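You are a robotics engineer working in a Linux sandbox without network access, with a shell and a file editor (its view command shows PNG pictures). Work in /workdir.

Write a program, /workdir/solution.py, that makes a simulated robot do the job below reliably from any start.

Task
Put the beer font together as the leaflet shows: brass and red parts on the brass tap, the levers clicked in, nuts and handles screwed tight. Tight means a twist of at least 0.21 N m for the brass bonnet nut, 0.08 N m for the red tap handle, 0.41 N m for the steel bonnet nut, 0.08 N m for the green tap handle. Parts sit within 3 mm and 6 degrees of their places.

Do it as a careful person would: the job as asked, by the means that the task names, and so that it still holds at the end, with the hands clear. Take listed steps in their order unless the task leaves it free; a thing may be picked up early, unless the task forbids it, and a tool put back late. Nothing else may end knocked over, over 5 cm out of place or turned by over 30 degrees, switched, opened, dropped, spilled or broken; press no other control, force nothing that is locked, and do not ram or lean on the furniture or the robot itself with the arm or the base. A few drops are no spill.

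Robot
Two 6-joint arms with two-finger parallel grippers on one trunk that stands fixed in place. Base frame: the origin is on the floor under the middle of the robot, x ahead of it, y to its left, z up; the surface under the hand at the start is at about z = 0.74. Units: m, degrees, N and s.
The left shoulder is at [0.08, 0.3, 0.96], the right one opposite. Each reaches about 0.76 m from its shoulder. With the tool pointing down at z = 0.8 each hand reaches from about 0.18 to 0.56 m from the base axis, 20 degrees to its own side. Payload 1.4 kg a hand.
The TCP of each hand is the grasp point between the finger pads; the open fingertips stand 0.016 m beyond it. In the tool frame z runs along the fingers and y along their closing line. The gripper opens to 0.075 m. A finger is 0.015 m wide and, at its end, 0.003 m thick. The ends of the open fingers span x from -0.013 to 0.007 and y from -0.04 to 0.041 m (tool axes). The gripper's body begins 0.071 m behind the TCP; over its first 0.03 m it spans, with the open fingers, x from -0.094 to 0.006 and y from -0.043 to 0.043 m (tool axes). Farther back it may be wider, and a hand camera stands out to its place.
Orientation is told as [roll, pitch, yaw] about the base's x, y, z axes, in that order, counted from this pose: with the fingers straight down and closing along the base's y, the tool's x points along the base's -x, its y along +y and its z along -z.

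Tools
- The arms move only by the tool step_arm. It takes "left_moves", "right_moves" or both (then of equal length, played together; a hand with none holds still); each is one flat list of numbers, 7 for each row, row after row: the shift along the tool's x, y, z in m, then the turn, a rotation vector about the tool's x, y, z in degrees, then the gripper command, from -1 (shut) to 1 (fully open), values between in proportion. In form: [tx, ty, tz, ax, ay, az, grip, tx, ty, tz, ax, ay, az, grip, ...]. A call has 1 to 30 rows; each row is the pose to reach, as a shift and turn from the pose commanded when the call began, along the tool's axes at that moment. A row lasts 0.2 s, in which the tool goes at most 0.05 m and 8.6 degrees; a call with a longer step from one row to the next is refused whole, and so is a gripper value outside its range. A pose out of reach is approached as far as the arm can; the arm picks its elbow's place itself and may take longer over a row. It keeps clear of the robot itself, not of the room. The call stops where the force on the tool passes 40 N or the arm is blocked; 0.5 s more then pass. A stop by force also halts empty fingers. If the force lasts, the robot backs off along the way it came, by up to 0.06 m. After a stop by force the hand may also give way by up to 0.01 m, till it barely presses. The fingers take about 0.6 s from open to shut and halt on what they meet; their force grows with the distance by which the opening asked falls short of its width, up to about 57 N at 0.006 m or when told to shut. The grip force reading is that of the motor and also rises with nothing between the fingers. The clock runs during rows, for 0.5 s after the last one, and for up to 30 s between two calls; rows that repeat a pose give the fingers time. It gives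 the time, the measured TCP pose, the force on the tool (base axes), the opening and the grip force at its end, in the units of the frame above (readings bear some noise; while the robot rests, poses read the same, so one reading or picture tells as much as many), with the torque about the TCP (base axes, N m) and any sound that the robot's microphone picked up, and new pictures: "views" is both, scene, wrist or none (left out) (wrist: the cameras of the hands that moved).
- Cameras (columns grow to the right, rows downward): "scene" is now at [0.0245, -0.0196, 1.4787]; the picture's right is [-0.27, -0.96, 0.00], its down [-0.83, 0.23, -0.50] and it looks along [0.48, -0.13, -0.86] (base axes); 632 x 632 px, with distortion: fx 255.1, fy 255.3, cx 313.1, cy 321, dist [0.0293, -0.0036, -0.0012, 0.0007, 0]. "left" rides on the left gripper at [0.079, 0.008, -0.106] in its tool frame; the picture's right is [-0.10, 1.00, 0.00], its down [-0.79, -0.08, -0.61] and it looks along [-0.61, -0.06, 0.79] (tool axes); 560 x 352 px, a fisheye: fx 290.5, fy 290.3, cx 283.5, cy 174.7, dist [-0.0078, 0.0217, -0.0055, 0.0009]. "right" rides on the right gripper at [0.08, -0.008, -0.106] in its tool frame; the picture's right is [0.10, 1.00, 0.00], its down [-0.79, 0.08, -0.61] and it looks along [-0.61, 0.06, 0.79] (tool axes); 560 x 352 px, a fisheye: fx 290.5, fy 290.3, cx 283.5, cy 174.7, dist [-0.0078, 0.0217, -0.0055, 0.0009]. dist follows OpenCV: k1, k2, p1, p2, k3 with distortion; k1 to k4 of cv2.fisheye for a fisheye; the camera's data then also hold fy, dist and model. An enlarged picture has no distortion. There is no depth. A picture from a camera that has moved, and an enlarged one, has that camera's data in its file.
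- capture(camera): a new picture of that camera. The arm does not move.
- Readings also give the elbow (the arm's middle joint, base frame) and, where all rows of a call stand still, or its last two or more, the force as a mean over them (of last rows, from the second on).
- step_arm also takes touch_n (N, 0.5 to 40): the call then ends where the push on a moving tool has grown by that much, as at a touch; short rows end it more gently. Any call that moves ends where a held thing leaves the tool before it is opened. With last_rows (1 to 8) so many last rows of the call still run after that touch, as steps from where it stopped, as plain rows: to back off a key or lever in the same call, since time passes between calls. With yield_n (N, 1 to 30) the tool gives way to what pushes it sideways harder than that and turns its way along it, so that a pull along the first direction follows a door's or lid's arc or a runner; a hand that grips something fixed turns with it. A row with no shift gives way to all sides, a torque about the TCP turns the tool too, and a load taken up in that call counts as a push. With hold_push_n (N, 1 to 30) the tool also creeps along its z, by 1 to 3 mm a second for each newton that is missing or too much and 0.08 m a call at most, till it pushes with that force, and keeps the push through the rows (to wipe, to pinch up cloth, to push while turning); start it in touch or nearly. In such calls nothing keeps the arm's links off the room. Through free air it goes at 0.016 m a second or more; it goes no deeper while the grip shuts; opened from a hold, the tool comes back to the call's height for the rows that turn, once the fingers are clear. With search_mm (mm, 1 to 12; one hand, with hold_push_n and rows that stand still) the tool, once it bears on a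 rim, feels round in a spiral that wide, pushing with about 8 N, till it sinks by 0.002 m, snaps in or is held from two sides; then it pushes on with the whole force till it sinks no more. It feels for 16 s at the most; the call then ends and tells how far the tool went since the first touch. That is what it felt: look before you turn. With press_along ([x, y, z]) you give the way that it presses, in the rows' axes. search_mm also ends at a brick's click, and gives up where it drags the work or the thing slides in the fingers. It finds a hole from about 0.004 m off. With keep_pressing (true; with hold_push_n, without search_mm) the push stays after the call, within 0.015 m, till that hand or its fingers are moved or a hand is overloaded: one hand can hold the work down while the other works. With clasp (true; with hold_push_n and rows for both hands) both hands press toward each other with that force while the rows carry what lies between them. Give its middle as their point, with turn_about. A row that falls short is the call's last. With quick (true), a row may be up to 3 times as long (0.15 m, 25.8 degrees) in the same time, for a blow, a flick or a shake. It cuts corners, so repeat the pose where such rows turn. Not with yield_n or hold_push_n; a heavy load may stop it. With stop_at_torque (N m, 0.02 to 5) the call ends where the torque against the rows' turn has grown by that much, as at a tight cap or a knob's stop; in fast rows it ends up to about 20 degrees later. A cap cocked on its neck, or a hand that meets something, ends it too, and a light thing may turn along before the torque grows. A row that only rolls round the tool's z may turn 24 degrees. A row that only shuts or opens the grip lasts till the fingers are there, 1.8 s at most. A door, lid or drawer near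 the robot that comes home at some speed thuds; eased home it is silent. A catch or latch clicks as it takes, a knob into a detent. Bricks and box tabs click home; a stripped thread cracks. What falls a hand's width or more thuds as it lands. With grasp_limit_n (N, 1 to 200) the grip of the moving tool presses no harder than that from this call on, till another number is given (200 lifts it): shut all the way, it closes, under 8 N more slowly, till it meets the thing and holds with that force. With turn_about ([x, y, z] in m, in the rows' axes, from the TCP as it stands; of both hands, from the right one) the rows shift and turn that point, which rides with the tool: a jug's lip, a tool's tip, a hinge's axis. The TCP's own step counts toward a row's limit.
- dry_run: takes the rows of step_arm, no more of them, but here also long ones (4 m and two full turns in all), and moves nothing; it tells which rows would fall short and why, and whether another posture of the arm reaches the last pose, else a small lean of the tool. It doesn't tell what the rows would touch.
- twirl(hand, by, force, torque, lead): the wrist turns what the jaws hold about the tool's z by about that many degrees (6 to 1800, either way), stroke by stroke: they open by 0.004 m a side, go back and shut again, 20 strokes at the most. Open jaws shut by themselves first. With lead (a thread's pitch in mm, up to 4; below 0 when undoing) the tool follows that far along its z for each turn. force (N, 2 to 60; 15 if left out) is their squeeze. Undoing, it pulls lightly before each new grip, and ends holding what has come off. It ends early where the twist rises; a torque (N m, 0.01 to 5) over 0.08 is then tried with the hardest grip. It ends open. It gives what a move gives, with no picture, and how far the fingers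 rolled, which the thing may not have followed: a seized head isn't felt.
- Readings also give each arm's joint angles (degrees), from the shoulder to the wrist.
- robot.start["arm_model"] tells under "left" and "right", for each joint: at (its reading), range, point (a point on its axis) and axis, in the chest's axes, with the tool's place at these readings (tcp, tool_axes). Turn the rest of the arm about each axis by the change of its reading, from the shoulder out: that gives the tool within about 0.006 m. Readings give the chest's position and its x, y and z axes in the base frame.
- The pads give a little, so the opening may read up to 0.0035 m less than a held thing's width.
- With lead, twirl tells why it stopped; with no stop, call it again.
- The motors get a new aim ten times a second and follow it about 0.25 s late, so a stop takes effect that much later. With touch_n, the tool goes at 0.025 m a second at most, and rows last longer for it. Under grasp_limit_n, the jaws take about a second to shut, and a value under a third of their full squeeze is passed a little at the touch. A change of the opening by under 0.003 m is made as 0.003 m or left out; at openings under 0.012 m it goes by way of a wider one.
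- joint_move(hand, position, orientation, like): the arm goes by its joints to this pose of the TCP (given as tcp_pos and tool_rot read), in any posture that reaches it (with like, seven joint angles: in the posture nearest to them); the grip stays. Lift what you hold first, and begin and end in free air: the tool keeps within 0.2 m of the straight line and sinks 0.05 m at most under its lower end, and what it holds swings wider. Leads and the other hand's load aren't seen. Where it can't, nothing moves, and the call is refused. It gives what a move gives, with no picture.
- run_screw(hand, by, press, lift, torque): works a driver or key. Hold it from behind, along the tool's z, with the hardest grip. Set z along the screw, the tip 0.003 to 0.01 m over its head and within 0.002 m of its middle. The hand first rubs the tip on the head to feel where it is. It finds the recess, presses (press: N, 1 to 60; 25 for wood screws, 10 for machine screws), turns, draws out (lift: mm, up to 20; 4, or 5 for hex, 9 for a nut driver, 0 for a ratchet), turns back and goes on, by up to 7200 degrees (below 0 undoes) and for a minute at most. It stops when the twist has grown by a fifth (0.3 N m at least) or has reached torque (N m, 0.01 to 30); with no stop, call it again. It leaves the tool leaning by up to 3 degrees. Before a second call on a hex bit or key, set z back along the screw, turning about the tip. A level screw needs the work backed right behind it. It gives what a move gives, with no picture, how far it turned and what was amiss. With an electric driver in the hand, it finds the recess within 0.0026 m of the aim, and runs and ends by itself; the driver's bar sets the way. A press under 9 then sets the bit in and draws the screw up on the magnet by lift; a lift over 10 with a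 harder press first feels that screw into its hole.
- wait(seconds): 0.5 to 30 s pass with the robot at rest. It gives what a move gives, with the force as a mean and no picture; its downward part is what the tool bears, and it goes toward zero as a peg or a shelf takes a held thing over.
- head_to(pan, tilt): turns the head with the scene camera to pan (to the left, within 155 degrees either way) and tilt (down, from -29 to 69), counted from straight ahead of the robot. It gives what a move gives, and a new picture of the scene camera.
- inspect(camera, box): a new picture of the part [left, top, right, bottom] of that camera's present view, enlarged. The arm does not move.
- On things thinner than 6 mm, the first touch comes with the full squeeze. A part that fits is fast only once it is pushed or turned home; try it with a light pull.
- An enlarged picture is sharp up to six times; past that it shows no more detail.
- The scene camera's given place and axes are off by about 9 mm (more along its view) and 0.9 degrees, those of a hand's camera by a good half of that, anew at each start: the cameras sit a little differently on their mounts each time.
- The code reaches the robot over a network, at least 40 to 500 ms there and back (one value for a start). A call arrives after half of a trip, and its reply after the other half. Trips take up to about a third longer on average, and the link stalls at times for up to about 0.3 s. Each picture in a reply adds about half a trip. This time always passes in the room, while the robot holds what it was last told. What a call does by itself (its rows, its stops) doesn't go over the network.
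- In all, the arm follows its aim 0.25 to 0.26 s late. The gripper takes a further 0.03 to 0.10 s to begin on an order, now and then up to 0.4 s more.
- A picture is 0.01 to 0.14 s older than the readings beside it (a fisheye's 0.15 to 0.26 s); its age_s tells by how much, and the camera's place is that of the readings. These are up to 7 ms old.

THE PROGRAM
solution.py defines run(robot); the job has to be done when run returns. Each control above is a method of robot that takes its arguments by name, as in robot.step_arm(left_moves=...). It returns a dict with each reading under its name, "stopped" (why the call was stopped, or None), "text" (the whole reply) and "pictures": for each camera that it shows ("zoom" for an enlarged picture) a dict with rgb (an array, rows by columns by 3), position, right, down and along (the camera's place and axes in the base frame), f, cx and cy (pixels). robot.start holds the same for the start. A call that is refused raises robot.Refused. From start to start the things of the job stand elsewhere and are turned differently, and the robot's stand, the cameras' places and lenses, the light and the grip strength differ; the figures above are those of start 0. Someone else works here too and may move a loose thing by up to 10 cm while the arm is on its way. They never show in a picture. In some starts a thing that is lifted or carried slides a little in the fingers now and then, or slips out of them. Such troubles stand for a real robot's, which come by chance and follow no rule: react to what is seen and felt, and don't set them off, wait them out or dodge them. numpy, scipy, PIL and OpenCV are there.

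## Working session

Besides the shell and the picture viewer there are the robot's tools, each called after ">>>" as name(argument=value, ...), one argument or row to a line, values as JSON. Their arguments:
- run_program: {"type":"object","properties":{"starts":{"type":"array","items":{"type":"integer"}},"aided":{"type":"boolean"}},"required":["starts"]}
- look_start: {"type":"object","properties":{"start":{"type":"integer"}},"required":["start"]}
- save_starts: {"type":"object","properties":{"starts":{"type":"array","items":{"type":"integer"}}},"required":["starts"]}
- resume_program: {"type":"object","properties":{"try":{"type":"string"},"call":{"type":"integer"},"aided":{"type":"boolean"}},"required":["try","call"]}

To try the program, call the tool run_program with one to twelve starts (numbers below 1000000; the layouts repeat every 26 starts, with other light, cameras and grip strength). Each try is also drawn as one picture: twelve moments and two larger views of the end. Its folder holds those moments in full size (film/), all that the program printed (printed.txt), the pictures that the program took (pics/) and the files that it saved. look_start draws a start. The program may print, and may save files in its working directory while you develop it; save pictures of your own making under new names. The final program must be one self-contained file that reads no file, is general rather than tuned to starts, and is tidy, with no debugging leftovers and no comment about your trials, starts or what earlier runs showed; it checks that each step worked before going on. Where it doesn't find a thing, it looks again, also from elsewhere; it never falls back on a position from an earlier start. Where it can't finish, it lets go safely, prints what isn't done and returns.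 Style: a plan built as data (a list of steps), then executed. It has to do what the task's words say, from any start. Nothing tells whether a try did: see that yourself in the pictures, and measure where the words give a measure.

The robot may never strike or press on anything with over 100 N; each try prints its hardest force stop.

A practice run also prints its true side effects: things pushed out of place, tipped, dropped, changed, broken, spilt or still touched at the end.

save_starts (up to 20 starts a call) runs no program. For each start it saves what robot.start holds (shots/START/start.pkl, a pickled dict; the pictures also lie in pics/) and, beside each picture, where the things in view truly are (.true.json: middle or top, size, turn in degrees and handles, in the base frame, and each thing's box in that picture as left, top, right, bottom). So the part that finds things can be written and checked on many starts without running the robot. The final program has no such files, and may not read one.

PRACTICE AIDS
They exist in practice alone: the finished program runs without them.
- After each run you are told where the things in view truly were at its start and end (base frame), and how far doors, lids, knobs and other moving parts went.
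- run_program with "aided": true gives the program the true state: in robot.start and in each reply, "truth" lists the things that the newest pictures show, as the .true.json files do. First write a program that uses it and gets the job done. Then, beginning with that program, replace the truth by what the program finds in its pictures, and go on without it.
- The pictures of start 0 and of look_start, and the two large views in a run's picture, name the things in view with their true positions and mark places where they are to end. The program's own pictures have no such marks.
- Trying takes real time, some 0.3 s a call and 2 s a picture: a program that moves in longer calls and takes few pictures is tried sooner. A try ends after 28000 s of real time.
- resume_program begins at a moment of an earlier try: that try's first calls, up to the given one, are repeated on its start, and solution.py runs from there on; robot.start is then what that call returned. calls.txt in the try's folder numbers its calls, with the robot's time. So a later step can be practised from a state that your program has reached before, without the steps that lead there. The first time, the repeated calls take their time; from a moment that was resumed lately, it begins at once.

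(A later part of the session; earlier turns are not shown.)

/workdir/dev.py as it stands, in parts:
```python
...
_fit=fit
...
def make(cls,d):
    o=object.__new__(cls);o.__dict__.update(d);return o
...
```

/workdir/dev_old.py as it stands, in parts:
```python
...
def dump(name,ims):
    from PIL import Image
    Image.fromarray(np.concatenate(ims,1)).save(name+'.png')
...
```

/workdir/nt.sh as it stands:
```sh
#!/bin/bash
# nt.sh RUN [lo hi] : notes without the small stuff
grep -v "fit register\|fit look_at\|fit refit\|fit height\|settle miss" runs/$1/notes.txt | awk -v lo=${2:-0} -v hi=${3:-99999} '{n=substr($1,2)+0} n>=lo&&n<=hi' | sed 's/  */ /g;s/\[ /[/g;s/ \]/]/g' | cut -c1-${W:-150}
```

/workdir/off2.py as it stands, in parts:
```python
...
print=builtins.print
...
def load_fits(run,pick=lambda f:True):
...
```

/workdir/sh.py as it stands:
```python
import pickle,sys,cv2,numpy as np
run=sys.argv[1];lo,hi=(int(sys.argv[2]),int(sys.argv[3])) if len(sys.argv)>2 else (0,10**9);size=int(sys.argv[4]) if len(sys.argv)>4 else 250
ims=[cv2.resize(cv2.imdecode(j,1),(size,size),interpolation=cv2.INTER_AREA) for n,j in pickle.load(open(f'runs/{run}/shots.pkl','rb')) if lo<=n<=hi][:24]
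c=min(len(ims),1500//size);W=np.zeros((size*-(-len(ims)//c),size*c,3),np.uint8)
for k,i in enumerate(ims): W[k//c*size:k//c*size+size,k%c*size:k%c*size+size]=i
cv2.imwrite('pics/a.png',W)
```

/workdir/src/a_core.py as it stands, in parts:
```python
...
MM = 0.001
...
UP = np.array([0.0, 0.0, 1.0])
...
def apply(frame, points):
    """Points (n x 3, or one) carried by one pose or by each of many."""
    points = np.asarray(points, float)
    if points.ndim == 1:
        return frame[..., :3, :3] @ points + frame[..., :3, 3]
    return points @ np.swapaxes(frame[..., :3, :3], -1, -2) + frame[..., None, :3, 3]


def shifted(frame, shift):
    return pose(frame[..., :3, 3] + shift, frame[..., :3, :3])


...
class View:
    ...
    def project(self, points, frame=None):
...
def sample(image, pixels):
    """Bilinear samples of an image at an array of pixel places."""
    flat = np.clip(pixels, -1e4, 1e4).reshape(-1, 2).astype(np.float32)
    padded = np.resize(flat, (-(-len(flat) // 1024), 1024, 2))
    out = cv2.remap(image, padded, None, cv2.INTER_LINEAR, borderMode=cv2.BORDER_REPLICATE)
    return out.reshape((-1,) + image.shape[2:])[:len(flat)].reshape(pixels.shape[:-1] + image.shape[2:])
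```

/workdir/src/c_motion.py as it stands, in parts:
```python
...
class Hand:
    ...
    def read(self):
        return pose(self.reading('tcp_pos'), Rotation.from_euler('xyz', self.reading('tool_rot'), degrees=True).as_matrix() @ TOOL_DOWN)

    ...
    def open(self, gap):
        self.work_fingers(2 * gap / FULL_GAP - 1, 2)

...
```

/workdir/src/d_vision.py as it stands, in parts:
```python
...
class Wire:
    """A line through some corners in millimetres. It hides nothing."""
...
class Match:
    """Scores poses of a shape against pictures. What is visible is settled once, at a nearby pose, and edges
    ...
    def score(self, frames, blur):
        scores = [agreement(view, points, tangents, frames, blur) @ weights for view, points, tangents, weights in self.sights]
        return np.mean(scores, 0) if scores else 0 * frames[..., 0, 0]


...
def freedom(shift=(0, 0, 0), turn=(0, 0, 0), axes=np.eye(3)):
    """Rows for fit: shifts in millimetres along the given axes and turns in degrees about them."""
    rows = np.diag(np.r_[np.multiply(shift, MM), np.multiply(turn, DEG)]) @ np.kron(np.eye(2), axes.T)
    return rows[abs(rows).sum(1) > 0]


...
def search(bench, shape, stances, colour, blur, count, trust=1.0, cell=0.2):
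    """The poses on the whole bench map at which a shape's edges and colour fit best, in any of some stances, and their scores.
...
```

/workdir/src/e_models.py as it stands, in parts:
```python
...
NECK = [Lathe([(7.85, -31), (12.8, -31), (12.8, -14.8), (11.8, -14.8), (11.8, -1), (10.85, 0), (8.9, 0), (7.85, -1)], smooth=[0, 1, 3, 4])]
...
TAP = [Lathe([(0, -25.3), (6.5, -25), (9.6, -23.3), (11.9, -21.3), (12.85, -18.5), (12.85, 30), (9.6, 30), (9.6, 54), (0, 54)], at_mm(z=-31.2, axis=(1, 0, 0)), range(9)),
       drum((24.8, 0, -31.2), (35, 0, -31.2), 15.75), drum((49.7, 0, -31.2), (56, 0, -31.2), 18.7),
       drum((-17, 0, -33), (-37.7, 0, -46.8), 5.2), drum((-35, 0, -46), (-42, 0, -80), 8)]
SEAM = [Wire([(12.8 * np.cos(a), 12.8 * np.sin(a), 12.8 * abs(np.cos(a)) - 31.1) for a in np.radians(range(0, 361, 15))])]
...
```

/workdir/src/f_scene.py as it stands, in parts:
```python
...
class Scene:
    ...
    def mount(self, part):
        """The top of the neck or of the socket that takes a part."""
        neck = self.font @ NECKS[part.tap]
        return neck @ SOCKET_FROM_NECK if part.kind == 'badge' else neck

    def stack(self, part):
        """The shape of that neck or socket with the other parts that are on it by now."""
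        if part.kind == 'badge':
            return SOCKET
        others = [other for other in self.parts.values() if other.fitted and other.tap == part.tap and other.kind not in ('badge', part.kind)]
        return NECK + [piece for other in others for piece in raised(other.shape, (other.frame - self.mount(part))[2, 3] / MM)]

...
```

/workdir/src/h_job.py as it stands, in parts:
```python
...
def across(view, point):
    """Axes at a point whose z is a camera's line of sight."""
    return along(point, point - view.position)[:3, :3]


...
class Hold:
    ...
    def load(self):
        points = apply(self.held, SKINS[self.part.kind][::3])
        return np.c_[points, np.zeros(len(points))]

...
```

View /workdir/pics/a.png

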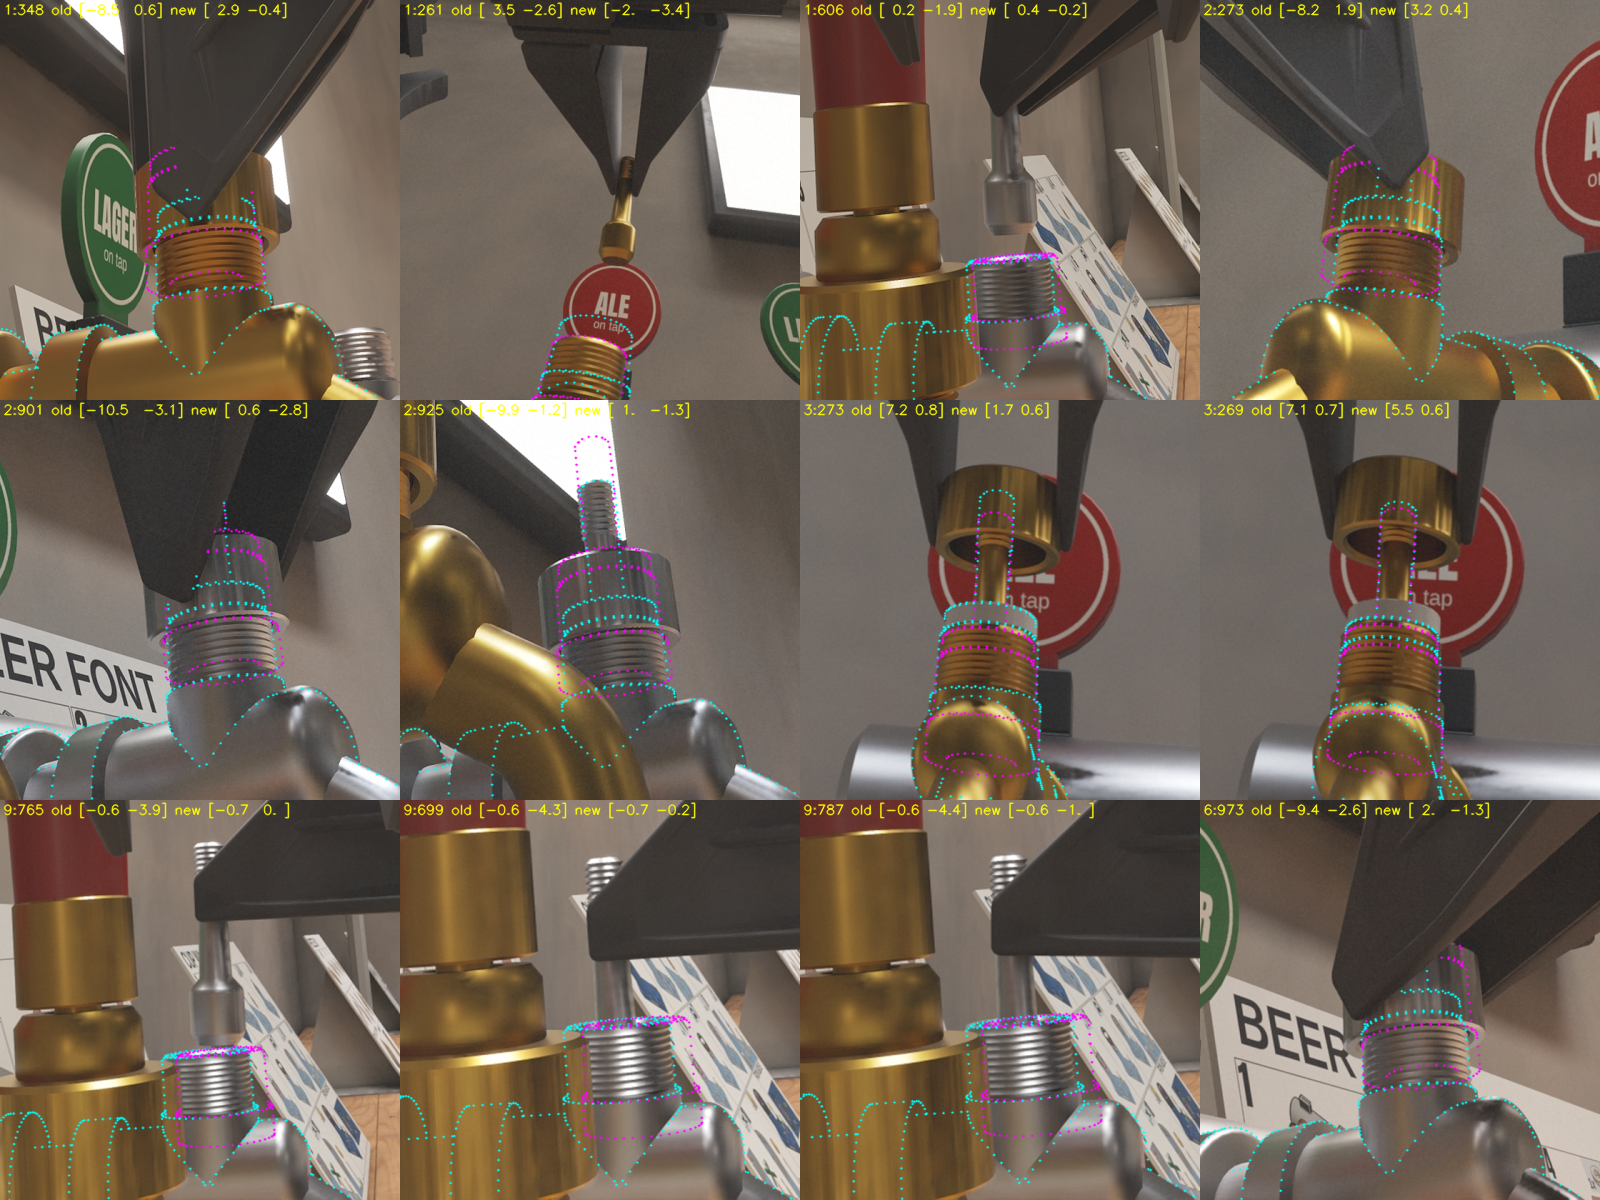

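```bash
cd /workdir; cat > t56.py <<'X'
exec(open('off2.py').read())
import off2
out=pickle.load(open('pics/tapviews.pkl','rb'))
R={}
zs=np.arange(-16,1,0.1);acc={}
for run,n,vd,P,loc in out:
    if run not in R: R[run]=pickle.load(open(f'pics/reg_{run}.pkl','rb'))
    r=[r for r in R[run] if r['n']==n and np.allclose(r['pos'],vd['frame'][:3,3])][0]
    if np.linalg.norm(r['A']-r['old'])>0.3 or abs(loc[2])>0.05: continue
    v=make(View,vd);az=np.arctan2(loc[1],loc[0]);a=az+np.linspace(-0.5,0.5,9)
    pts=np.c_[11.5*np.cos(a),11.5*np.sin(a),0*a]*MM;tan=np.c_[-np.sin(a),np.cos(a),0*a]
    g=np.log(v.rgb.astype(np.float32).mean(-1)+12)
    prof=sample(g,v.project(apply(shifted(r['PA'],UP*zs[:,None]*MM),pts))).mean(1)
    m=(zs>-14)&(zs<-8.5);x=prof[m]-np.polyval(np.polyfit(zs[m],prof[m],1),zs[m])
    ps=np.arange(1,2.5,0.02);amp=[(x*np.exp(2j*np.pi*zs[m]/p)).mean() for p in ps];k=np.argmax(np.abs(amp))
    print('%s %d az %.0f pitch %.2f amp %.2f phase %.2f;'%(run[-1],n,np.degrees(az),ps[k],abs(amp[k]),np.angle((x*np.exp(2j*np.pi*(zs[m]+11)/1.5)).mean())/2/np.pi*1.5),end=' ')
X
python3 t56.py | cut -c1-2500
```

```text
1 236 az -176 pitch 1.50 amp 0.20 phase 0.73; 1 363 az -158 pitch 1.70 amp 0.04 phase -0.04; 1 481 az 106 pitch 1.60 amp 0.11 phase -0.00; 1 517 az -162 pitch 1.54 amp 0.07 phase -0.05; 1 584 az -172 pitch 1.56 amp 0.08 phase 0.03; 1 602 az 153 pitch 1.54 amp 0.12 phase -0.73; 1 696 az 149 pitch 1.68 amp 0.02 phase -0.27; 1 699 az -101 pitch 1.54 amp 0.05 phase -0.38; 1 886 az -102 pitch 2.38 amp 0.07 phase -0.52; 1 953 az -108 pitch 2.40 amp 0.06 phase -0.47; 5 207 az 101 pitch 1.38 amp 0.01 phase 0.19; 5 318 az -160 pitch 1.54 amp 0.09 phase -0.62; 5 424 az 121 pitch 2.38 amp 0.00 phase -0.34; 5 424 az -141 pitch 1.56 amp 0.06 phase 0.15; 5 557 az -170 pitch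 1.62 amp 0.11 phase -0.19; 5 702 az 141 pitch 1.60 amp 0.04 phase -0.24; 5 705 az -107 pitch 1.54 amp 0.04 phase -0.52; 5 979 az -122 pitch 2.34 amp 0.07 phase -0.66; 6 215 az 128 pitch 1.56 amp 0.18 phase 0.63; 6 215 az -141 pitch 1.54 amp 0.25 phase 0.62; 6 240 az -151 pitch 1.54 amp 0.26 phase 0.67; 6 284 az -122 pitch 1.54 amp 0.24 phase 0.63; 6 343 az 166 pitch 1.54 amp 0.06 phase 0.45; 6 375 az 157 pitch 1.54 amp 0.09 phase 0.35; 6 542 az 147 pitch 1.40 amp 0.05 phase -0.17; 6 551 az 147 pitch 1.24 amp 0.04 phase -0.29; 6 603 az 102 pitch 1.62 amp 0.08 phase -0.06; 6 606 az -148 pitch 1.54 amp 0.06 phase -0.31; 6 678 az -172 pitch 1.58 amp 0.09 phase -0.12; 6 763 az 172 pitch 1.52 amp 0.18 phase 0.68; 6 797 az 110 pitch 1.52 amp 0.14 phase 0.57; 6 836 az 120 pitch 1.54 amp 0.13 phase 0.53; 6 909 az -159 pitch 1.56 amp 0.06 phase 0.58; 6 1136 az -157 pitch 2.38 amp 0.07 phase -0.28; 6 1190 az -97 pitch 1.56 amp 0.09 phase -0.08; 6 1258 az -111 pitch 1.56 amp 0.09 phase -0.08; 9 195 az -169 pitch 1.48 amp 0.19 phase -0.74; 9 195 az 110 pitch 1.54 amp 0.11 phase 0.50; 9 234 az -121 pitch 1.52 amp 0.11 phase 0.68; 9 297 az 106 pitch 1.54 amp 0.05 phase -0.33; 9 300 az -144 pitch 1.62 amp 0.03 phase -0.09; 9 421 az -142 pitch 1.52 amp 0.07 phase 0.16; 9 501 az 101 pitch 2.48 amp 0.06 phase -0.59; 9 572 az -160 pitch 2.30 amp 0.06 phase -0.47; 9 910 az -179 pitch 1.52 amp 0.21 phase 0.66; 9 911 az 119 pitch 1.52 amp 0.17 phase 0.74; 9 999 az -169 pitch 1.58 amp 0.07 phase 0.69; 9 1012 az 157 pitch 1.68 amp 0.03 phase -0.32; 9 1015 az -93 pitch 1.56 amp 0.04 phase -0.47; 9 1157 az 119 pitch 1.54 amp 0.10 phase 0.09; 9 1284 az -94 pitch 2.38 amp 0.06 phase 0.69; 3 188 az -154 pitch 1.54 amp 0.25 phase 0.61; 3 384 az -145 pitch 1.52 amp 0.03 phase -0.44; 3 461 az 104 pitch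 1.62 amp 0.08 phase -0.19; 3 5
```

```bash
cd /workdir; cat > t53.py <<'X'
exec(open('off2.py').read())
import off2
run=sys.argv[1]
F=load_fits(run,lambda f:f['who'] in('register','register_whole') and f['shape'][0][0]=='Lathe')
an=np.radians(range(0,361,15))
def thr(zs): return [Wire(np.c_[11.8*np.cos(an),11.8*np.sin(an),z+0*an]) for z in zs]
res=[]
grid=np.stack(np.meshgrid(*[np.arange(-9,9.1,0.6)]*2),-1).reshape(-1,2)
for f in F:
    v=f['views'][0];mount=f['frame'];ax=across(v,mount[:3,3])
    d=lambda P:((P-mount)[:3,3]@ax)*1000
    r=dict(n=f['n'],who=f['who'],pos=v.position,old=d(f['P']),s=f['s'])
    for name,T in(('A',[]),('B',thr(np.arange(-13.05,-2,3.06)))):
        big=TAP[:4]+SEAM+NECK+f['shape'][1:];t=time.process_time()
        G=shifted(mount,grid*MM@ax[:,:2].T)
        sc=Match([v],big+T,mount,1.5*MM,f['cover']).score(G,0.6*MM)-0.0004*(grid**2).sum(1)
        k=sc.argmax();far=np.linalg.norm(grid-grid[k],axis=1)>2.5
        P,s=off2._fit([v],big,G[k],freedom((0.4,0.4,2),(0,0,0.5),axes=ax),blurs=(0.5*MM,0.2*MM),cover=f['cover'],pull=0.004)
        r[name]=d(P);r['s'+name]=s;r['m'+name]=sc[k]-sc[far].max();r['P'+name]=P;r['t']=time.process_time()-t
    res.append(r);v.fields={}
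pickle.dump(res,open(f'pics/reg_{run}.pkl','wb'))
X
(for s in 2 6 1; do python3 t53.py 037_start$s; done) & (for s in 3 9 5; do python3 t53.py 037_start$s; done); wait
cat > t54.py <<'X'
import pickle,numpy as np
np.set_printoptions(precision=2,suppress=True,linewidth=200)
for s in (1,2,3,5,6,9):
    R=pickle.load(open(f'pics/reg_037_start{s}.pkl','rb'))
    g=lambda k:np.array([r[k] for r in R])
    dA=np.linalg.norm((g('A')-g('B'))[:,:2],axis=1);ok=np.linalg.norm((g('old')-g('B'))[:,:2],axis=1)<1
    print(s,len(R),'t %.2f'%g('t').mean(),'scores',np.percentile(g('sB'),[0,5,50]),'margin A',np.percentile(g('mA'),[0,5,50]),'B',np.percentile(g('mB'),[0,5,50]),'rms B-old',(g('B')-g('old'))[ok].std(0),'B',g('B').std(0))
    print('   A/B differ:',' '.join('%d(%.1f %.2f %.2f)'%(r['n'],d,r['sA'],r['sB']) for r,d in zip(R,dA) if d>0.7))
    print('   weak:',' '.join('%d(%.2f %.2f)'%(r['n'],r['mB'],r['sB']) for r in R if r['mB']<0.06 or r['sB']<0.2))
X
python3 t54.py
```

```text
1 138 t 0.21 scores [0.18 0.25 0.43] margin A [0.03 0.11 0.29] B [0.05 0.1  0.26] rms B-old [0.14 0.13 1.88] B [1.62 0.94 1.92]
   A/B differ: 
   weak: 261(0.05 0.56) 602(0.08 0.20) 606(0.06 0.20) 610(0.07 0.18)
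2 182 t 0.24 scores [0.1  0.23 0.42] margin A [0.05 0.13 0.27] B [0.03 0.1  0.23] rms B-old [0.21 0.14 1.67] B [1.31 1.33 1.67]
   A/B differ: 662(0.8 0.10 0.11) 705(1.4 0.40 0.29)
   weak: 612(0.11 0.20) 662(0.03 0.11) 705(0.04 0.29) 705(0.04 0.10) 712(0.05 0.43) 1119(0.11 0.20)
3 194 t 0.25 scores [0.18 0.38 0.44] margin A [0.02 0.12 0.27] B [0.05 0.08 0.23] rms B-old [0.22 0.13 2.65] B [1.14 0.89 2.46]
   A/B differ: 
   weak: 273(0.05 0.41) 704(0.08 0.18)
5 144 t 0.20 scores [0.23 0.35 0.45] margin A [0.14 0.16 0.29] B [0.13 0.15 0.26] rms B-old [0.17 0.15 1.39] B [1.11 1.03 1.41]
   A/B differ: 
   weak: 
6 209 t 0.22 scores [0.   0.36 0.45] margin A [0.   0.2  0.32] B [0.   0.14 0.26] rms B-old [0.16 0.11 1.34] B [0.96 1.04 1.38]
   A/B differ: 
   weak: 252(0.00 0.00)
9 200 t 0.23 scores [0.23 0.24 0.44] margin A [0.1  0.13 0.29] B [0.05 0.1  0.25] rms B-old [0.13 0.13 1.63] B [1.16 1.11 1.58]
   A/B differ: 850(2.4 0.53 0.40)
   weak: 669(0.05 0.43) 850(0.05 0.40)
```

```bash
cd /workdir; W=170 ./nt.sh 037_start1 218 275 | grep -v squeeze | head -30; echo; W=170 ./nt.sh 037_start6 205 290 | head -34; python3 sh.py 037_start1 236 275 300
```

```text
[218] way brass lever right tap m 1.16 w 8 at [361.3 -532.6 746.4] take head -0 lean 4 side 0 leave head -0 lean 90 side 0
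[223] fit spot_on_bench 0.63 d [-4.9 0.4 -0.4] r [-0. 0.1 -0.4] 0.2s
[223] fit spot_on_bench 0.28 d [1.1 0.2 0.1] r [0. -0.3 -2.1] 0.1s
[223] fit spot_on_bench 0.27 d [0.8 0.2 0.1] r [-0. -1. -2.] 0.1s
[226] fit spot_on_bench 0.64 d [0.1 0. 0.] r [0. 0.2 -0.1] 0.2s
[226] fit spot_on_bench 0.23 d [-0.8 -0.1 -0.1] r [-0. -1.2 3.3] 0.1s
[226] fit spot_on_bench 0.24 d [-0.7 -0. -0.1] r [0. 1. 1.6] 0.1s
[233] spotter head -80 lean 64 side -0
[236] seen [-4.2 0.3 14.6] tilt [0.4 -0.7] err [-2.8 1. 0.5] F [-0.8 -0.8 1.1] gap 7.6 true [0.524, -0.028, 1.018] yaw 164.0 tilt 0
[240] seen [0.4 -0.2 5.5] tilt [-0.2 -0.2] err [-3.3 0.4 1.6] F [0.9 -0.1 0.1] gap 7.6 true [0.528, -0.028, 1.009] yaw 165.0 tilt 1
[244] seen [1.5 -0.2 -2.9] tilt [-0.7 -0.5] err [-2.9 0.3 2.6] F [-0.4 -0.2 0.9] gap 7.6 true [0.529, -0.028, 1.0] yaw 165.0 tilt 1
[246] !! step_arm heard: snap
[249] seen [-0.9 1.1 -15.9] tilt [4.2 -2.4] err [-1. -0.6 3.1] F [-1.5 -1.5 0.8] gap 7.6 true [0.528, -0.028, 0.985] yaw 165.0 tilt 0
[249] PRINT fit the brass lever: it does not click in
[250] STEP 3 fit the brass lever clock 438.3 cpu 116
[254] spotter head -70 lean 64 side -0
[257] seen [-2.5 -0.5 -15.7] tilt [6.2 0.6] err [0.9 -1.8 -1.1] F [8.9 2.5 -8.7] gap 8.2 true [0.528, -0.028, 0.985] yaw 165.0 tilt 0
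[258] !! step_arm heard: pop
[261] seen [1.9 -2.9 31.7] tilt [-9.5 1.8] err [-2.2 0.6 0.6] F [-0.4 0.3 0.9] gap 7.6 true [0.524, -0.03, 1.036] yaw 163.0 tilt 11
[265] seen [0.1 -0.3 4.] tilt [-0.5 0.] err [-2.4 0.7 2.2] F [-0.3 0.2 -0.1] gap 7.6 true [0.527, -0.028, 1.007] yaw 165.0 tilt 2
[269] seen [0.3 -0.5 -5.5] tilt [-0.3 -0.1] err [-1.6 -0.3 2.5] F [0.5 0.1 0.2] gap 7.6 true [0.528, -0.028, 0.997] yaw 165.0 tilt 2
[272] !! step_arm heard: snap
[275] seen [0.4 0.8 -17.8] tilt [0. -1.5] err [-1.5 -1.1 1.9] F [-1.8 -0.7 -1.] gap 7.6 true [0.528, -0.028, 0.985] yaw 165.0 tilt 0

[207] squeeze 45 gap 7.6 F [-0.9 0.2 2.1] head 68 lean 4 side 0
[212] spotter head 40 lean 76 side 0
[215] seen [-0.3 -0.5 14.7] tilt [1.2 0.2] err [0.2 0.3 1.] F [-0.6 -0.4 0.2] gap 7.6 true [0.628, 0.072, 1.018] yaw 115.0 tilt 1
[219] seen [-0.9 -1. 5.5] tilt [0.2 -0.1] err [0. -0.1 1.6] F [-0.8 1. -1.2] gap 7.6 true [0.627, 0.071, 1.008] yaw 114.0 tilt 1
[223] seen [-0.1 0.7 3.4] tilt [-0.3 0.6] err [0.1 -0.3 0.9] F [0. -0.7 -0.5] gap 7.6 true [0.627, 0.073, 1.006] yaw 115.0 tilt 1
[227] seen [0.6 0.6 -3.3] tilt [-0.5 0.5] err [0.2 -0.2 0.6] F [0.2 -0.7 -0.4] gap 7.6 true [0.628, 0.073, 0.999] yaw 115.0 tilt 2
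[230] !! step_arm heard: snap
[233] seen [-0.6 2.6 -15.6] tilt [2.4 -5.6] err [1. -2.3 2.] F [-0.3 -1.2 0.8] gap 7.6 true [0.628, 0.072, 0.985] yaw 114.0 tilt 0
[233] PRINT fit the brass lever: it does not click in
[234] STEP 3 fit the brass lever clock 354.9 cpu 105
[237] spotter head 30 lean 64 side -0
[240] seen [-2.1 2.2 -15.5] tilt [4.7 -5.3] err [1.4 -3.3 -1.1] F [4.9 -5.3 -6.5] gap 7.8 true [0.628, 0.072, 0.985] yaw 114.0 tilt 0
[244] seen [-0.1 -0.9 -12.4] tilt [0.2 1.3] err [2.3 -4.9 -2.1] F [14.7 -11.3 -10.9] gap 8.4 true [0.628, 0.072, 0.985] yaw 114.0 tilt 0
[248] seen [-3.2 3.2 -14.2] tilt [6.6 -7.4] err [2.2 -4.7 -4.1] F [12.7 -10.3 -15.9] gap 8.6 true [0.628, 0.072, 0.985] yaw 114.0 tilt 0
[249] !! step_arm heard: pop
[252] PRINT fit the brass lever: the tap is not clearly in sight
[269] survey font [629.4 16.7 740.5] 4 blev [-3 5 0] slev [-62 -168 -17] brin [-2 5 0] srin [6 4 0] bnut [2 5 -1] snut [8 5 -1] bcol [-3 6 -1] scol [4 4 -1] bhan [-2 4 0]
[269] STEP 3 fit the brass lever clock 391.7 cpu 164
[269] way brass lever left tap m 0.84 w 8 at [420.1 399.9 745.6] take head 72 lean 5 side 0 leave head -50 lean 90 side 0
[274] fit spot_on_bench 0.63 d [-1.4 2.7 0.1] r [1.7 -0.5 1.] 0.2s
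[274] fit spot_on_bench 0.26 d [-1.5 2.3 0.1] r [3.3 -1.1 1.2] 0.1s
[274] fit spot_on_bench 0.27 d [-1.4 2.6 0.1] r [-1.7 0.6 1.2] 0.1s
[277] squeeze 45 gap 7.8 F [-0.9 1.3 1.8] head 73 lean 4 side -0
[281] spotter head 60 lean 77 side 0
[284] seen [-2.2 -0.6 11.4] tilt [1.4 0.7] err [-0.4 0.6 0.4] F [-0.7 -0.2 -0.4] gap 7.8 true [0.626, 0.072, 1.014] yaw 115.0 tilt 1
[288] seen [0.6 -0.6 6.2] tilt [-0.5 -0.9] err [-0.5 0.5 1.] F [-1.1 -0.1 0.6] gap 7.8 true [0.628, 0.071, 1.009] yaw 115.0 tilt 1
```

View /workdir/pics/a.png

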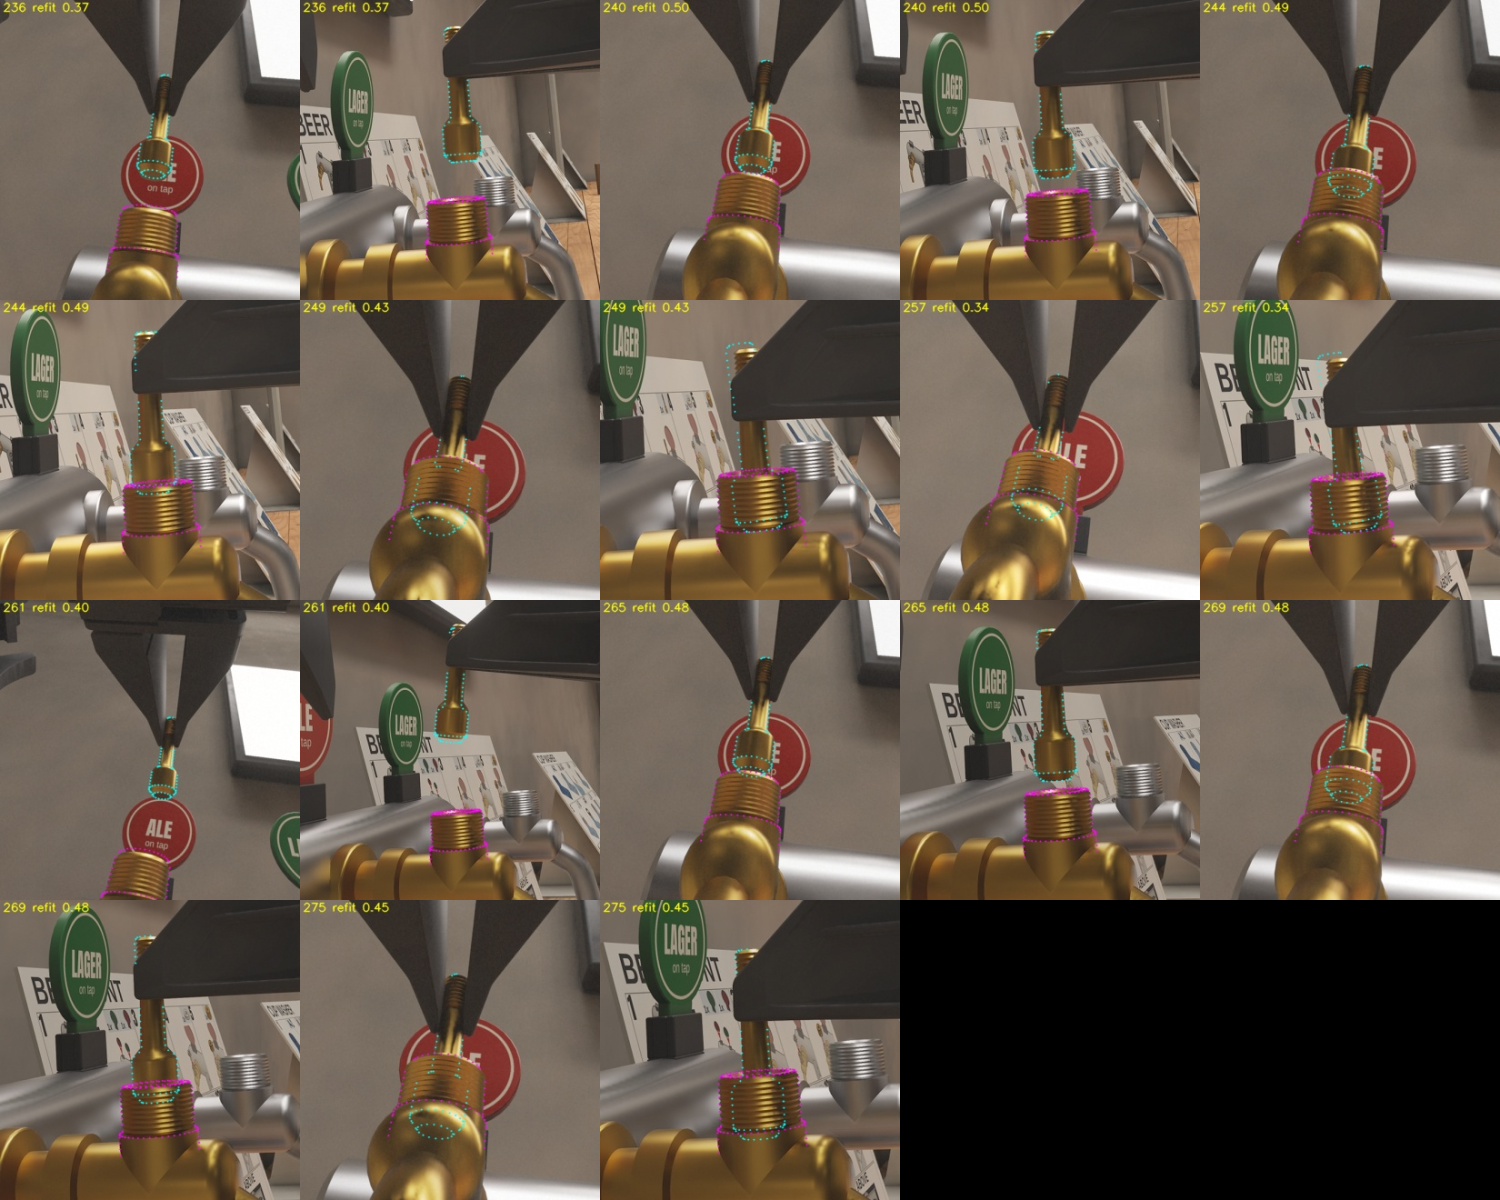

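```bash
cd /workdir; grep -h "heard" runs/037*/notes.txt | sed 's/.*heard/heard/' | sort | uniq -c; W=150 ./nt.sh 037_start6 676 860 | grep -v "squeeze\|spot_on" | head -40; echo;  W=150 ./nt.sh 037_start9 685 730 | grep -v "squeeze\|spot_on"; python3 sh.py 037_start6 676 760 300
```

```text
      3 heard: pop
      1 heard: pop | stopped in row 2 (right hand): the force on the tool passed its limit at 43 N (the readings are from after the stop); the commanded pose is now the measured one
      1 heard: pop | stopped in row 5 (right hand): the force on the tool passed its limit at 43 N (the readings are from after the stop); the commanded pose is now the measured one
      1 heard: pop | stopped in row 5 (right hand): the force on the tool passed its limit at 54 N (the readings are from after the stop); the commanded pose is now the measured one
     18 heard: snap
[676] spotter head 80 lean 77 side -1
[679] on tap 21.1 (20.5) score 0.51 true [0.628, 0.072, 1.044] yaw -150.0 tilt 0
[679] STEP 10 fit the steel lever clock 1265.0 cpu 229
[679] way steel lever right REGRASP m 0.93 w 8 at [425.9 -515.1 746.] take head -77 lean 32 side -0 leave head 48 lean 32 side -0
[684] PRINT fit the steel lever: it is not where it was seen
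[697] survey font [629.4 16.7 740.5] 4 slev [36 -5 -16] srin [6 4 0] snut [8 5 -1] scol [4 4 -1] shan [5 5 0]
[697] STEP 10 fit the steel lever clock 1289.9 cpu 252
[697] way steel lever right tap m 0.76 w 8 at [524. -352.5 745.8] take head -80 lean 4 side 0 leave head -10 lean 90 side 0
[702] PRINT fit the steel lever: it is not where it was seen
[713] survey font [629.4 16.7 740.5] 4 slev [10 4 -4] srin [6 4 0] snut [8 5 -1] scol [4 4 -1] shan [5 5 0]
[713] STEP 10 fit the steel lever clock 1336.5 cpu 274
[713] way steel lever right REGRASP m 0.34 w 14 at [497.8 -344.4 758.5] take head 35 lean 52 side 40 leave head -23 lean 47 side 10
[719] !! step_arm right hand out of reach, approached as far as the arm can: row 1 (row 1: joint 4 at its end (1 is at the shoulder); short by 0.004 m
[720] PRINT fit the steel lever: the arm did not get there: out of reach
[731] survey font [629.4 16.7 740.5] 4 slev [8 3 -2] srin [6 4 0] snut [8 5 -1] scol [4 4 -1] shan [5 5 0]
[731] STEP 10 fit the steel lever clock 1379.8 cpu 299
[731] way steel lever right REGRASP m 0.33 w 14 at [495.8 -344.7 760.] take head 39 lean 32 side 20 leave head -23 lean 33 side 10
[748] way steel lever right tap m 0.67 w 8 at [451.4 96.3 746.4] take head 157 lean 11 side -10 leave head -10 lean 90 side 0
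[760] spotter head -59 lean 63 side -1
[763] seen [-3.7 1.9 13.2] tilt [0.3 -0.6] err [-2.3 1.5 -1.] F [-0.2 -0.2 -0.2] gap 7.6 true [0.624, -0.05, 1.017] yaw -165.0 tilt 1
[767] seen [0.4 -1.9 5.6] tilt [-0. -0.6] err [-2.7 1.4 -0.5] F [0.7 -0.9 1.1] gap 7.6 true [0.628, -0.054, 1.009] yaw -165.0 tilt 1
[771] seen [-0.3 1.4 2.7] tilt [0.5 -0.4] err [-2.5 0.6 -0.2] F [0.7 0. 0.3] gap 7.6 true [0.628, -0.05, 1.006] yaw -166.0 tilt 1
[775] seen [-0.8 2.5 3.4] tilt [-0.3 0.4] err [-3.2 2.1 -0.4] F [0.5 0.1 0.7] gap 7.6 true [0.627, -0.049, 1.006] yaw -165.0 tilt 2
[779] seen [0.9 0.1 3.3] tilt [0.4 -0.4] err [-2.7 1.7 -0.4] F [-0.5 -0.3 0.3] gap 7.6 true [0.629, -0.051, 1.006] yaw -165.0 tilt 1
[783] seen [-0.6 0.7 -3.5] tilt [1.2 -1.1] err [-2.3 1.8 -0.5] F [0.1 0.9 0.] gap 7.6 true [0.628, -0.052, 0.999] yaw -165.0 tilt 1
[786] !! step_arm heard: snap
[789] seen [-4. 1. -11.4] tilt [12.4 -3.8] err [1.7 0.9 2.5] F [-0.8 0.8 -0.8] gap 7.6 true [0.628, -0.052, 0.985] yaw -166.0 tilt 0
[789] PRINT fit the steel lever: it does not click in
[790] STEP 10 fit the steel lever clock 1524.1 cpu 306
[794] spotter head -70 lean 77 side -0
[797] seen [-1.6 0.7 -11.5] tilt [3.9 -1.6] err [1.6 -0.9 -0.1] F [3.8 0.6 -6.2] gap 7.8 true [0.628, -0.052, 0.985] yaw -166.0 tilt 0
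[801] seen [-0.6 0.2 -11.2] tilt [1.3 -0.4] err [2.5 -1.7 -1.6] F [6.1 0.7 -9.8] gap 8.4 true [0.628, -0.052, 0.985] yaw -166.0 tilt 0
[805] seen [-0.4 0.2 -11.4] tilt [0.9 -0.4] err [2.5 -1.6 -3.2] F [4.8 1.1 -12.8] gap 8.4 true [0.628, -0.052, 0.985] yaw -166.0 tilt 0
[815] seen [-0.7 0.2 -11.3] tilt [1.5 -0.4] err [2.9 -2.1 -3.2] F [5. 0.9 -13.] gap 8.4 true [0.628, -0.052, 0.985] yaw -166.0 tilt 0
[815] PRINT fit the steel lever: it does not click in
[818] !! step_arm heard: pop | stopped in row 5 (right hand): the force on the tool passed its limit at 43 N (the readings are from after the stop); t
[830] survey font [629.4 16.7 740.5] 4 slev [537 424 -238] srin [6 4 0] snut [8 5 -1] scol [4 4 -1] shan [5 5 0]
[830] STEP 10 fit the steel lever clock 1593.1 cpu 330
[833] spotter head -60 lean 77 side -0
[836] seen [2.6 -3.7 9.1] tilt [-2.7 4.3] err [-2.8 0.8 -1.8] F [-0.1 0.1 -0.1] gap 7.6 true [0.629, -0.053, 1.012] yaw -173.0 tilt 7

[685] seen [-1.4 -0.5 1.5] tilt [-0.2 0.2] err [-2.1 2.1 -0.2] F [-0.2 0.1 0.4] gap 7.7 true [0.476, -0.003, 1.005] yaw -165.0 tilt 1
[689] seen [0.1 -0.5 -1.2] tilt [-0.2 -0.3] err [-0.7 1.8 1.3] F [0.5 0.5 0.7] gap 7.7 true [0.476, -0.003, 1.001] yaw -165.0 tilt 0
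[693] seen [3.5 0.1 -4.5] tilt [0.2 -0.2] err [2.4 0.7 1.7] F [0. 0.3 -1.2] gap 7.7 true [0.478, -0.002, 0.996] yaw -165.0 tilt 1
[696] !! step_arm heard: snap
[699] seen [-2.3 1.1 -10.7] tilt [15. -1.5] err [5.3 2.1 4.7] F [0.2 1. -1.3] gap 7.7 true [0.478, -0.002, 0.985] yaw -165.0 tilt 0
[699] PRINT fit the steel lever: it does not click in
[700] STEP 10 fit the steel lever clock 1397.3 cpu 215
[702] !! step_arm right hand out of reach, approached as far as the arm can: row 6 (row 6: joint 4 at its end (1 is at the shoulder); short by 0.005 m
[703] PRINT fit the steel lever: the arm did not get there: out of reach
[705] !! step_arm stopped in row 8 (right hand): the force on the tool passed its limit at 55 N (the readings are from after the stop); the commanded 
[707] !! step_arm stopped in row 3 (right hand): the force on the tool passed its limit at 47 N (the readings are from after the stop); the commanded 
[710] !! step_arm stopped in row 4 (right hand): the force on the tool passed its limit at 44 N (the readings are from after the stop); the commanded 
[712] !! step_arm heard: pop | stopped in row 5 (right hand): the force on the tool passed its limit at 54 N (the readings are from after the stop); t
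[723] survey font [477.8 58.8 739.3] 4 slev [29 -140 -241] srin [-1 -1 0] snut [0 -1 -1] scol [-1 -1 -1] shan [1 -1 0]
[723] STEP 10 fit the steel lever clock 1420.4 cpu 235
[724] !! step_arm stopped in row 10 (right hand): the force on the tool passed its limit at 43 N (the readings are from after the stop); the commanded
[725] PRINT fit the steel lever: the arm did not get there: stopped in row 10 (right hand): the force on the tool passed its limit at 43 N (the readin
```

View /workdir/pics/a.png

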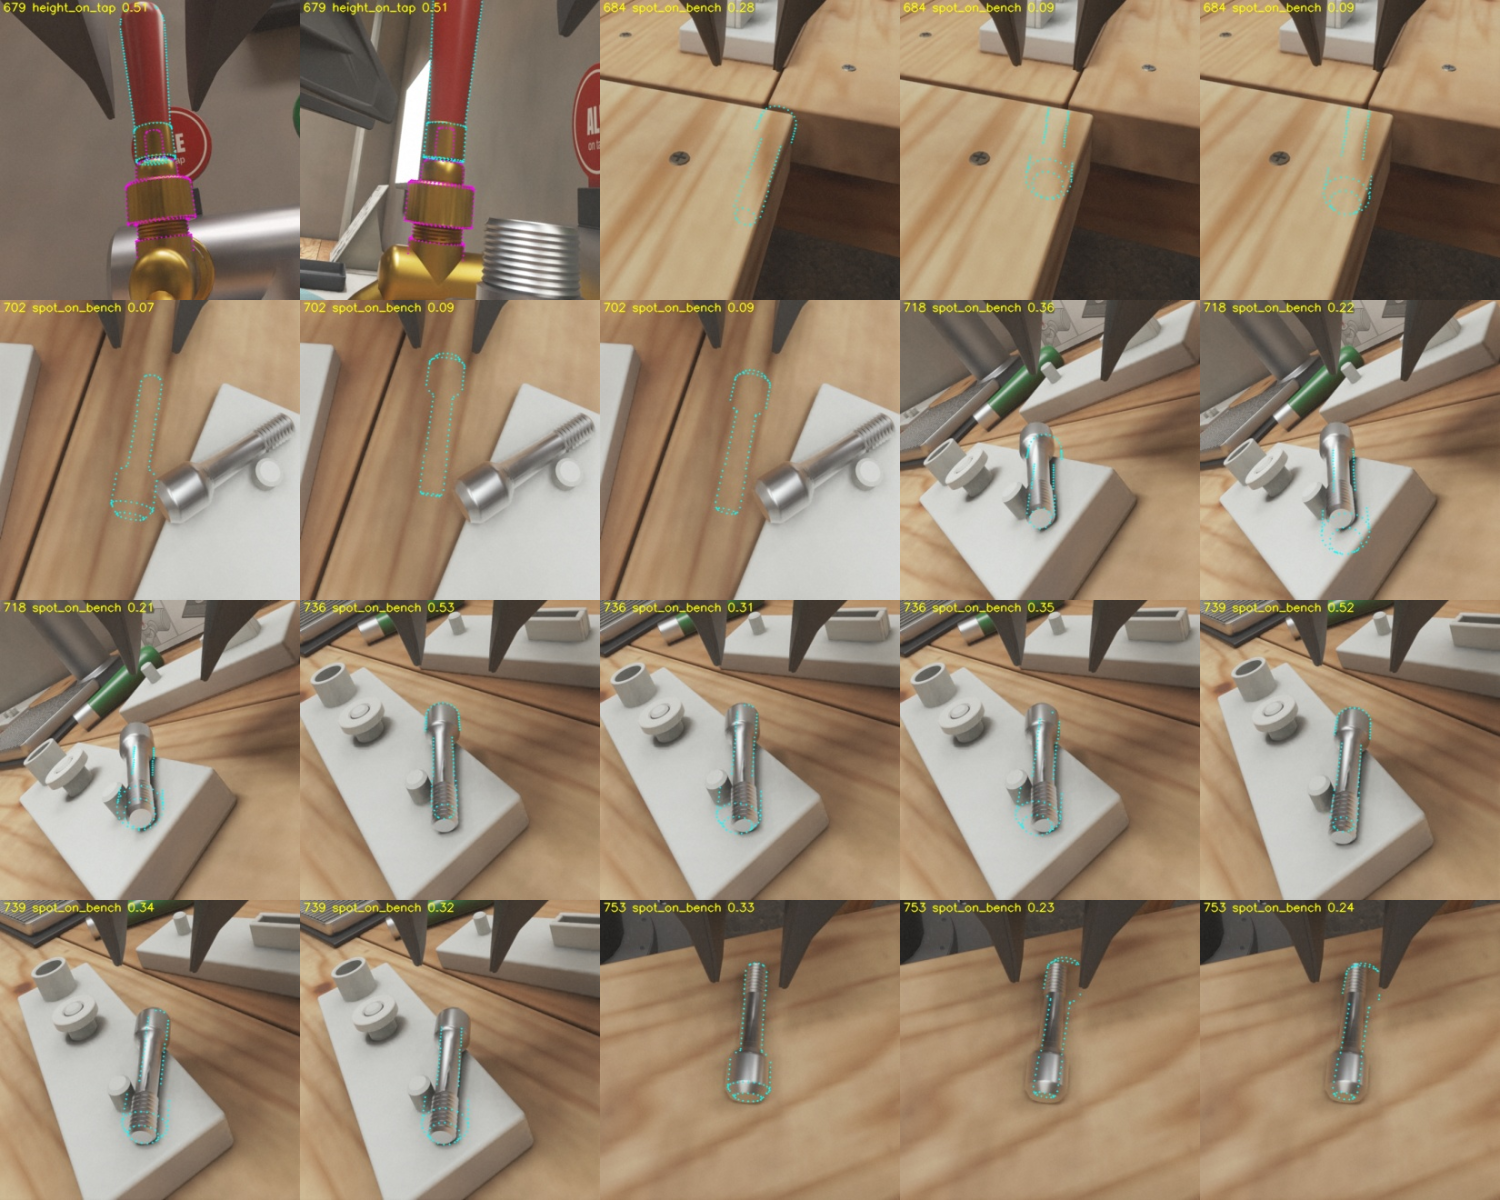

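```bash
cd /workdir; cat > turns.py <<'X'
import sys,re
for run in sys.argv[1:]:
    step=None;Y={};out=[];tw={}
    for l in open(f'runs/{run}/notes.txt'):
        m=re.search(r'STEP \d+ (\w+) the (.*) clock',l)
        if m: step=m.groups()
        m=re.search(r'on tap (\S+) .*true \[(.*)\] yaw (\S+) tilt (\S+)',l)
        if m: Y[step]=(float(m[3]),m[4],m[1],m[2])
        m=re.search(r'  tighten (\S+)',l)
        if m: tw.setdefault(step,[]).append(m[1])
    for (a,p),v in Y.items():
        if a=='screw': out.append('%s %+.0f (%s)'%(p,(Y['fit',p][0]-v[0]+180)%360-180,'/'.join(tw[a,p])))
        elif v[1] not in '01' or 'badge' in p: out.append('%s tilt %s'%(p,v[1]))
    print(run,'; '.join(out))
X
python3 turns.py 037_start{1,2,3,5,6,9}
```

```text
037_start1 red badge tilt 0; green badge tilt 3; brass nut +20 (0.66); red handle +1 (0.31); steel nut +22 (0.64/0.54/0.76); green handle +0 (0.35)
037_start2 red badge tilt 0; green badge tilt 0; brass nut +22 (0.06/0.51/0.52); red handle +0 (0.46); steel nut +25 (0.76/0.68/0.73); green handle -1 (0.51)
037_start3 red badge tilt 0; green badge tilt 0; brass nut +22 (0.45/0.53/0.50); red handle +2 (0.33); steel nut +22 (0.07/0.61/0.72); green handle +0 (0.27)
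037_start5 red badge tilt 0; green badge tilt 0; brass nut +17 (0.42); red handle +0 (0.24/0.36); steel nut +21 (0.66/0.54/0.59); green handle -1 (0.40)
037_start6 red badge tilt 0; green badge tilt 4; brass nut +21 (0.42/0.43); red handle +0 (0.29); steel nut +22 (0.52/0.53/0.65); green handle +0 (0.28)
037_start9 red badge tilt 0; green badge tilt 0; brass nut +26 (0.45/0.43); red handle +15 (0.29/0.29/0.28); steel nut +18 (0.78); green handle +0 (0.43)
```

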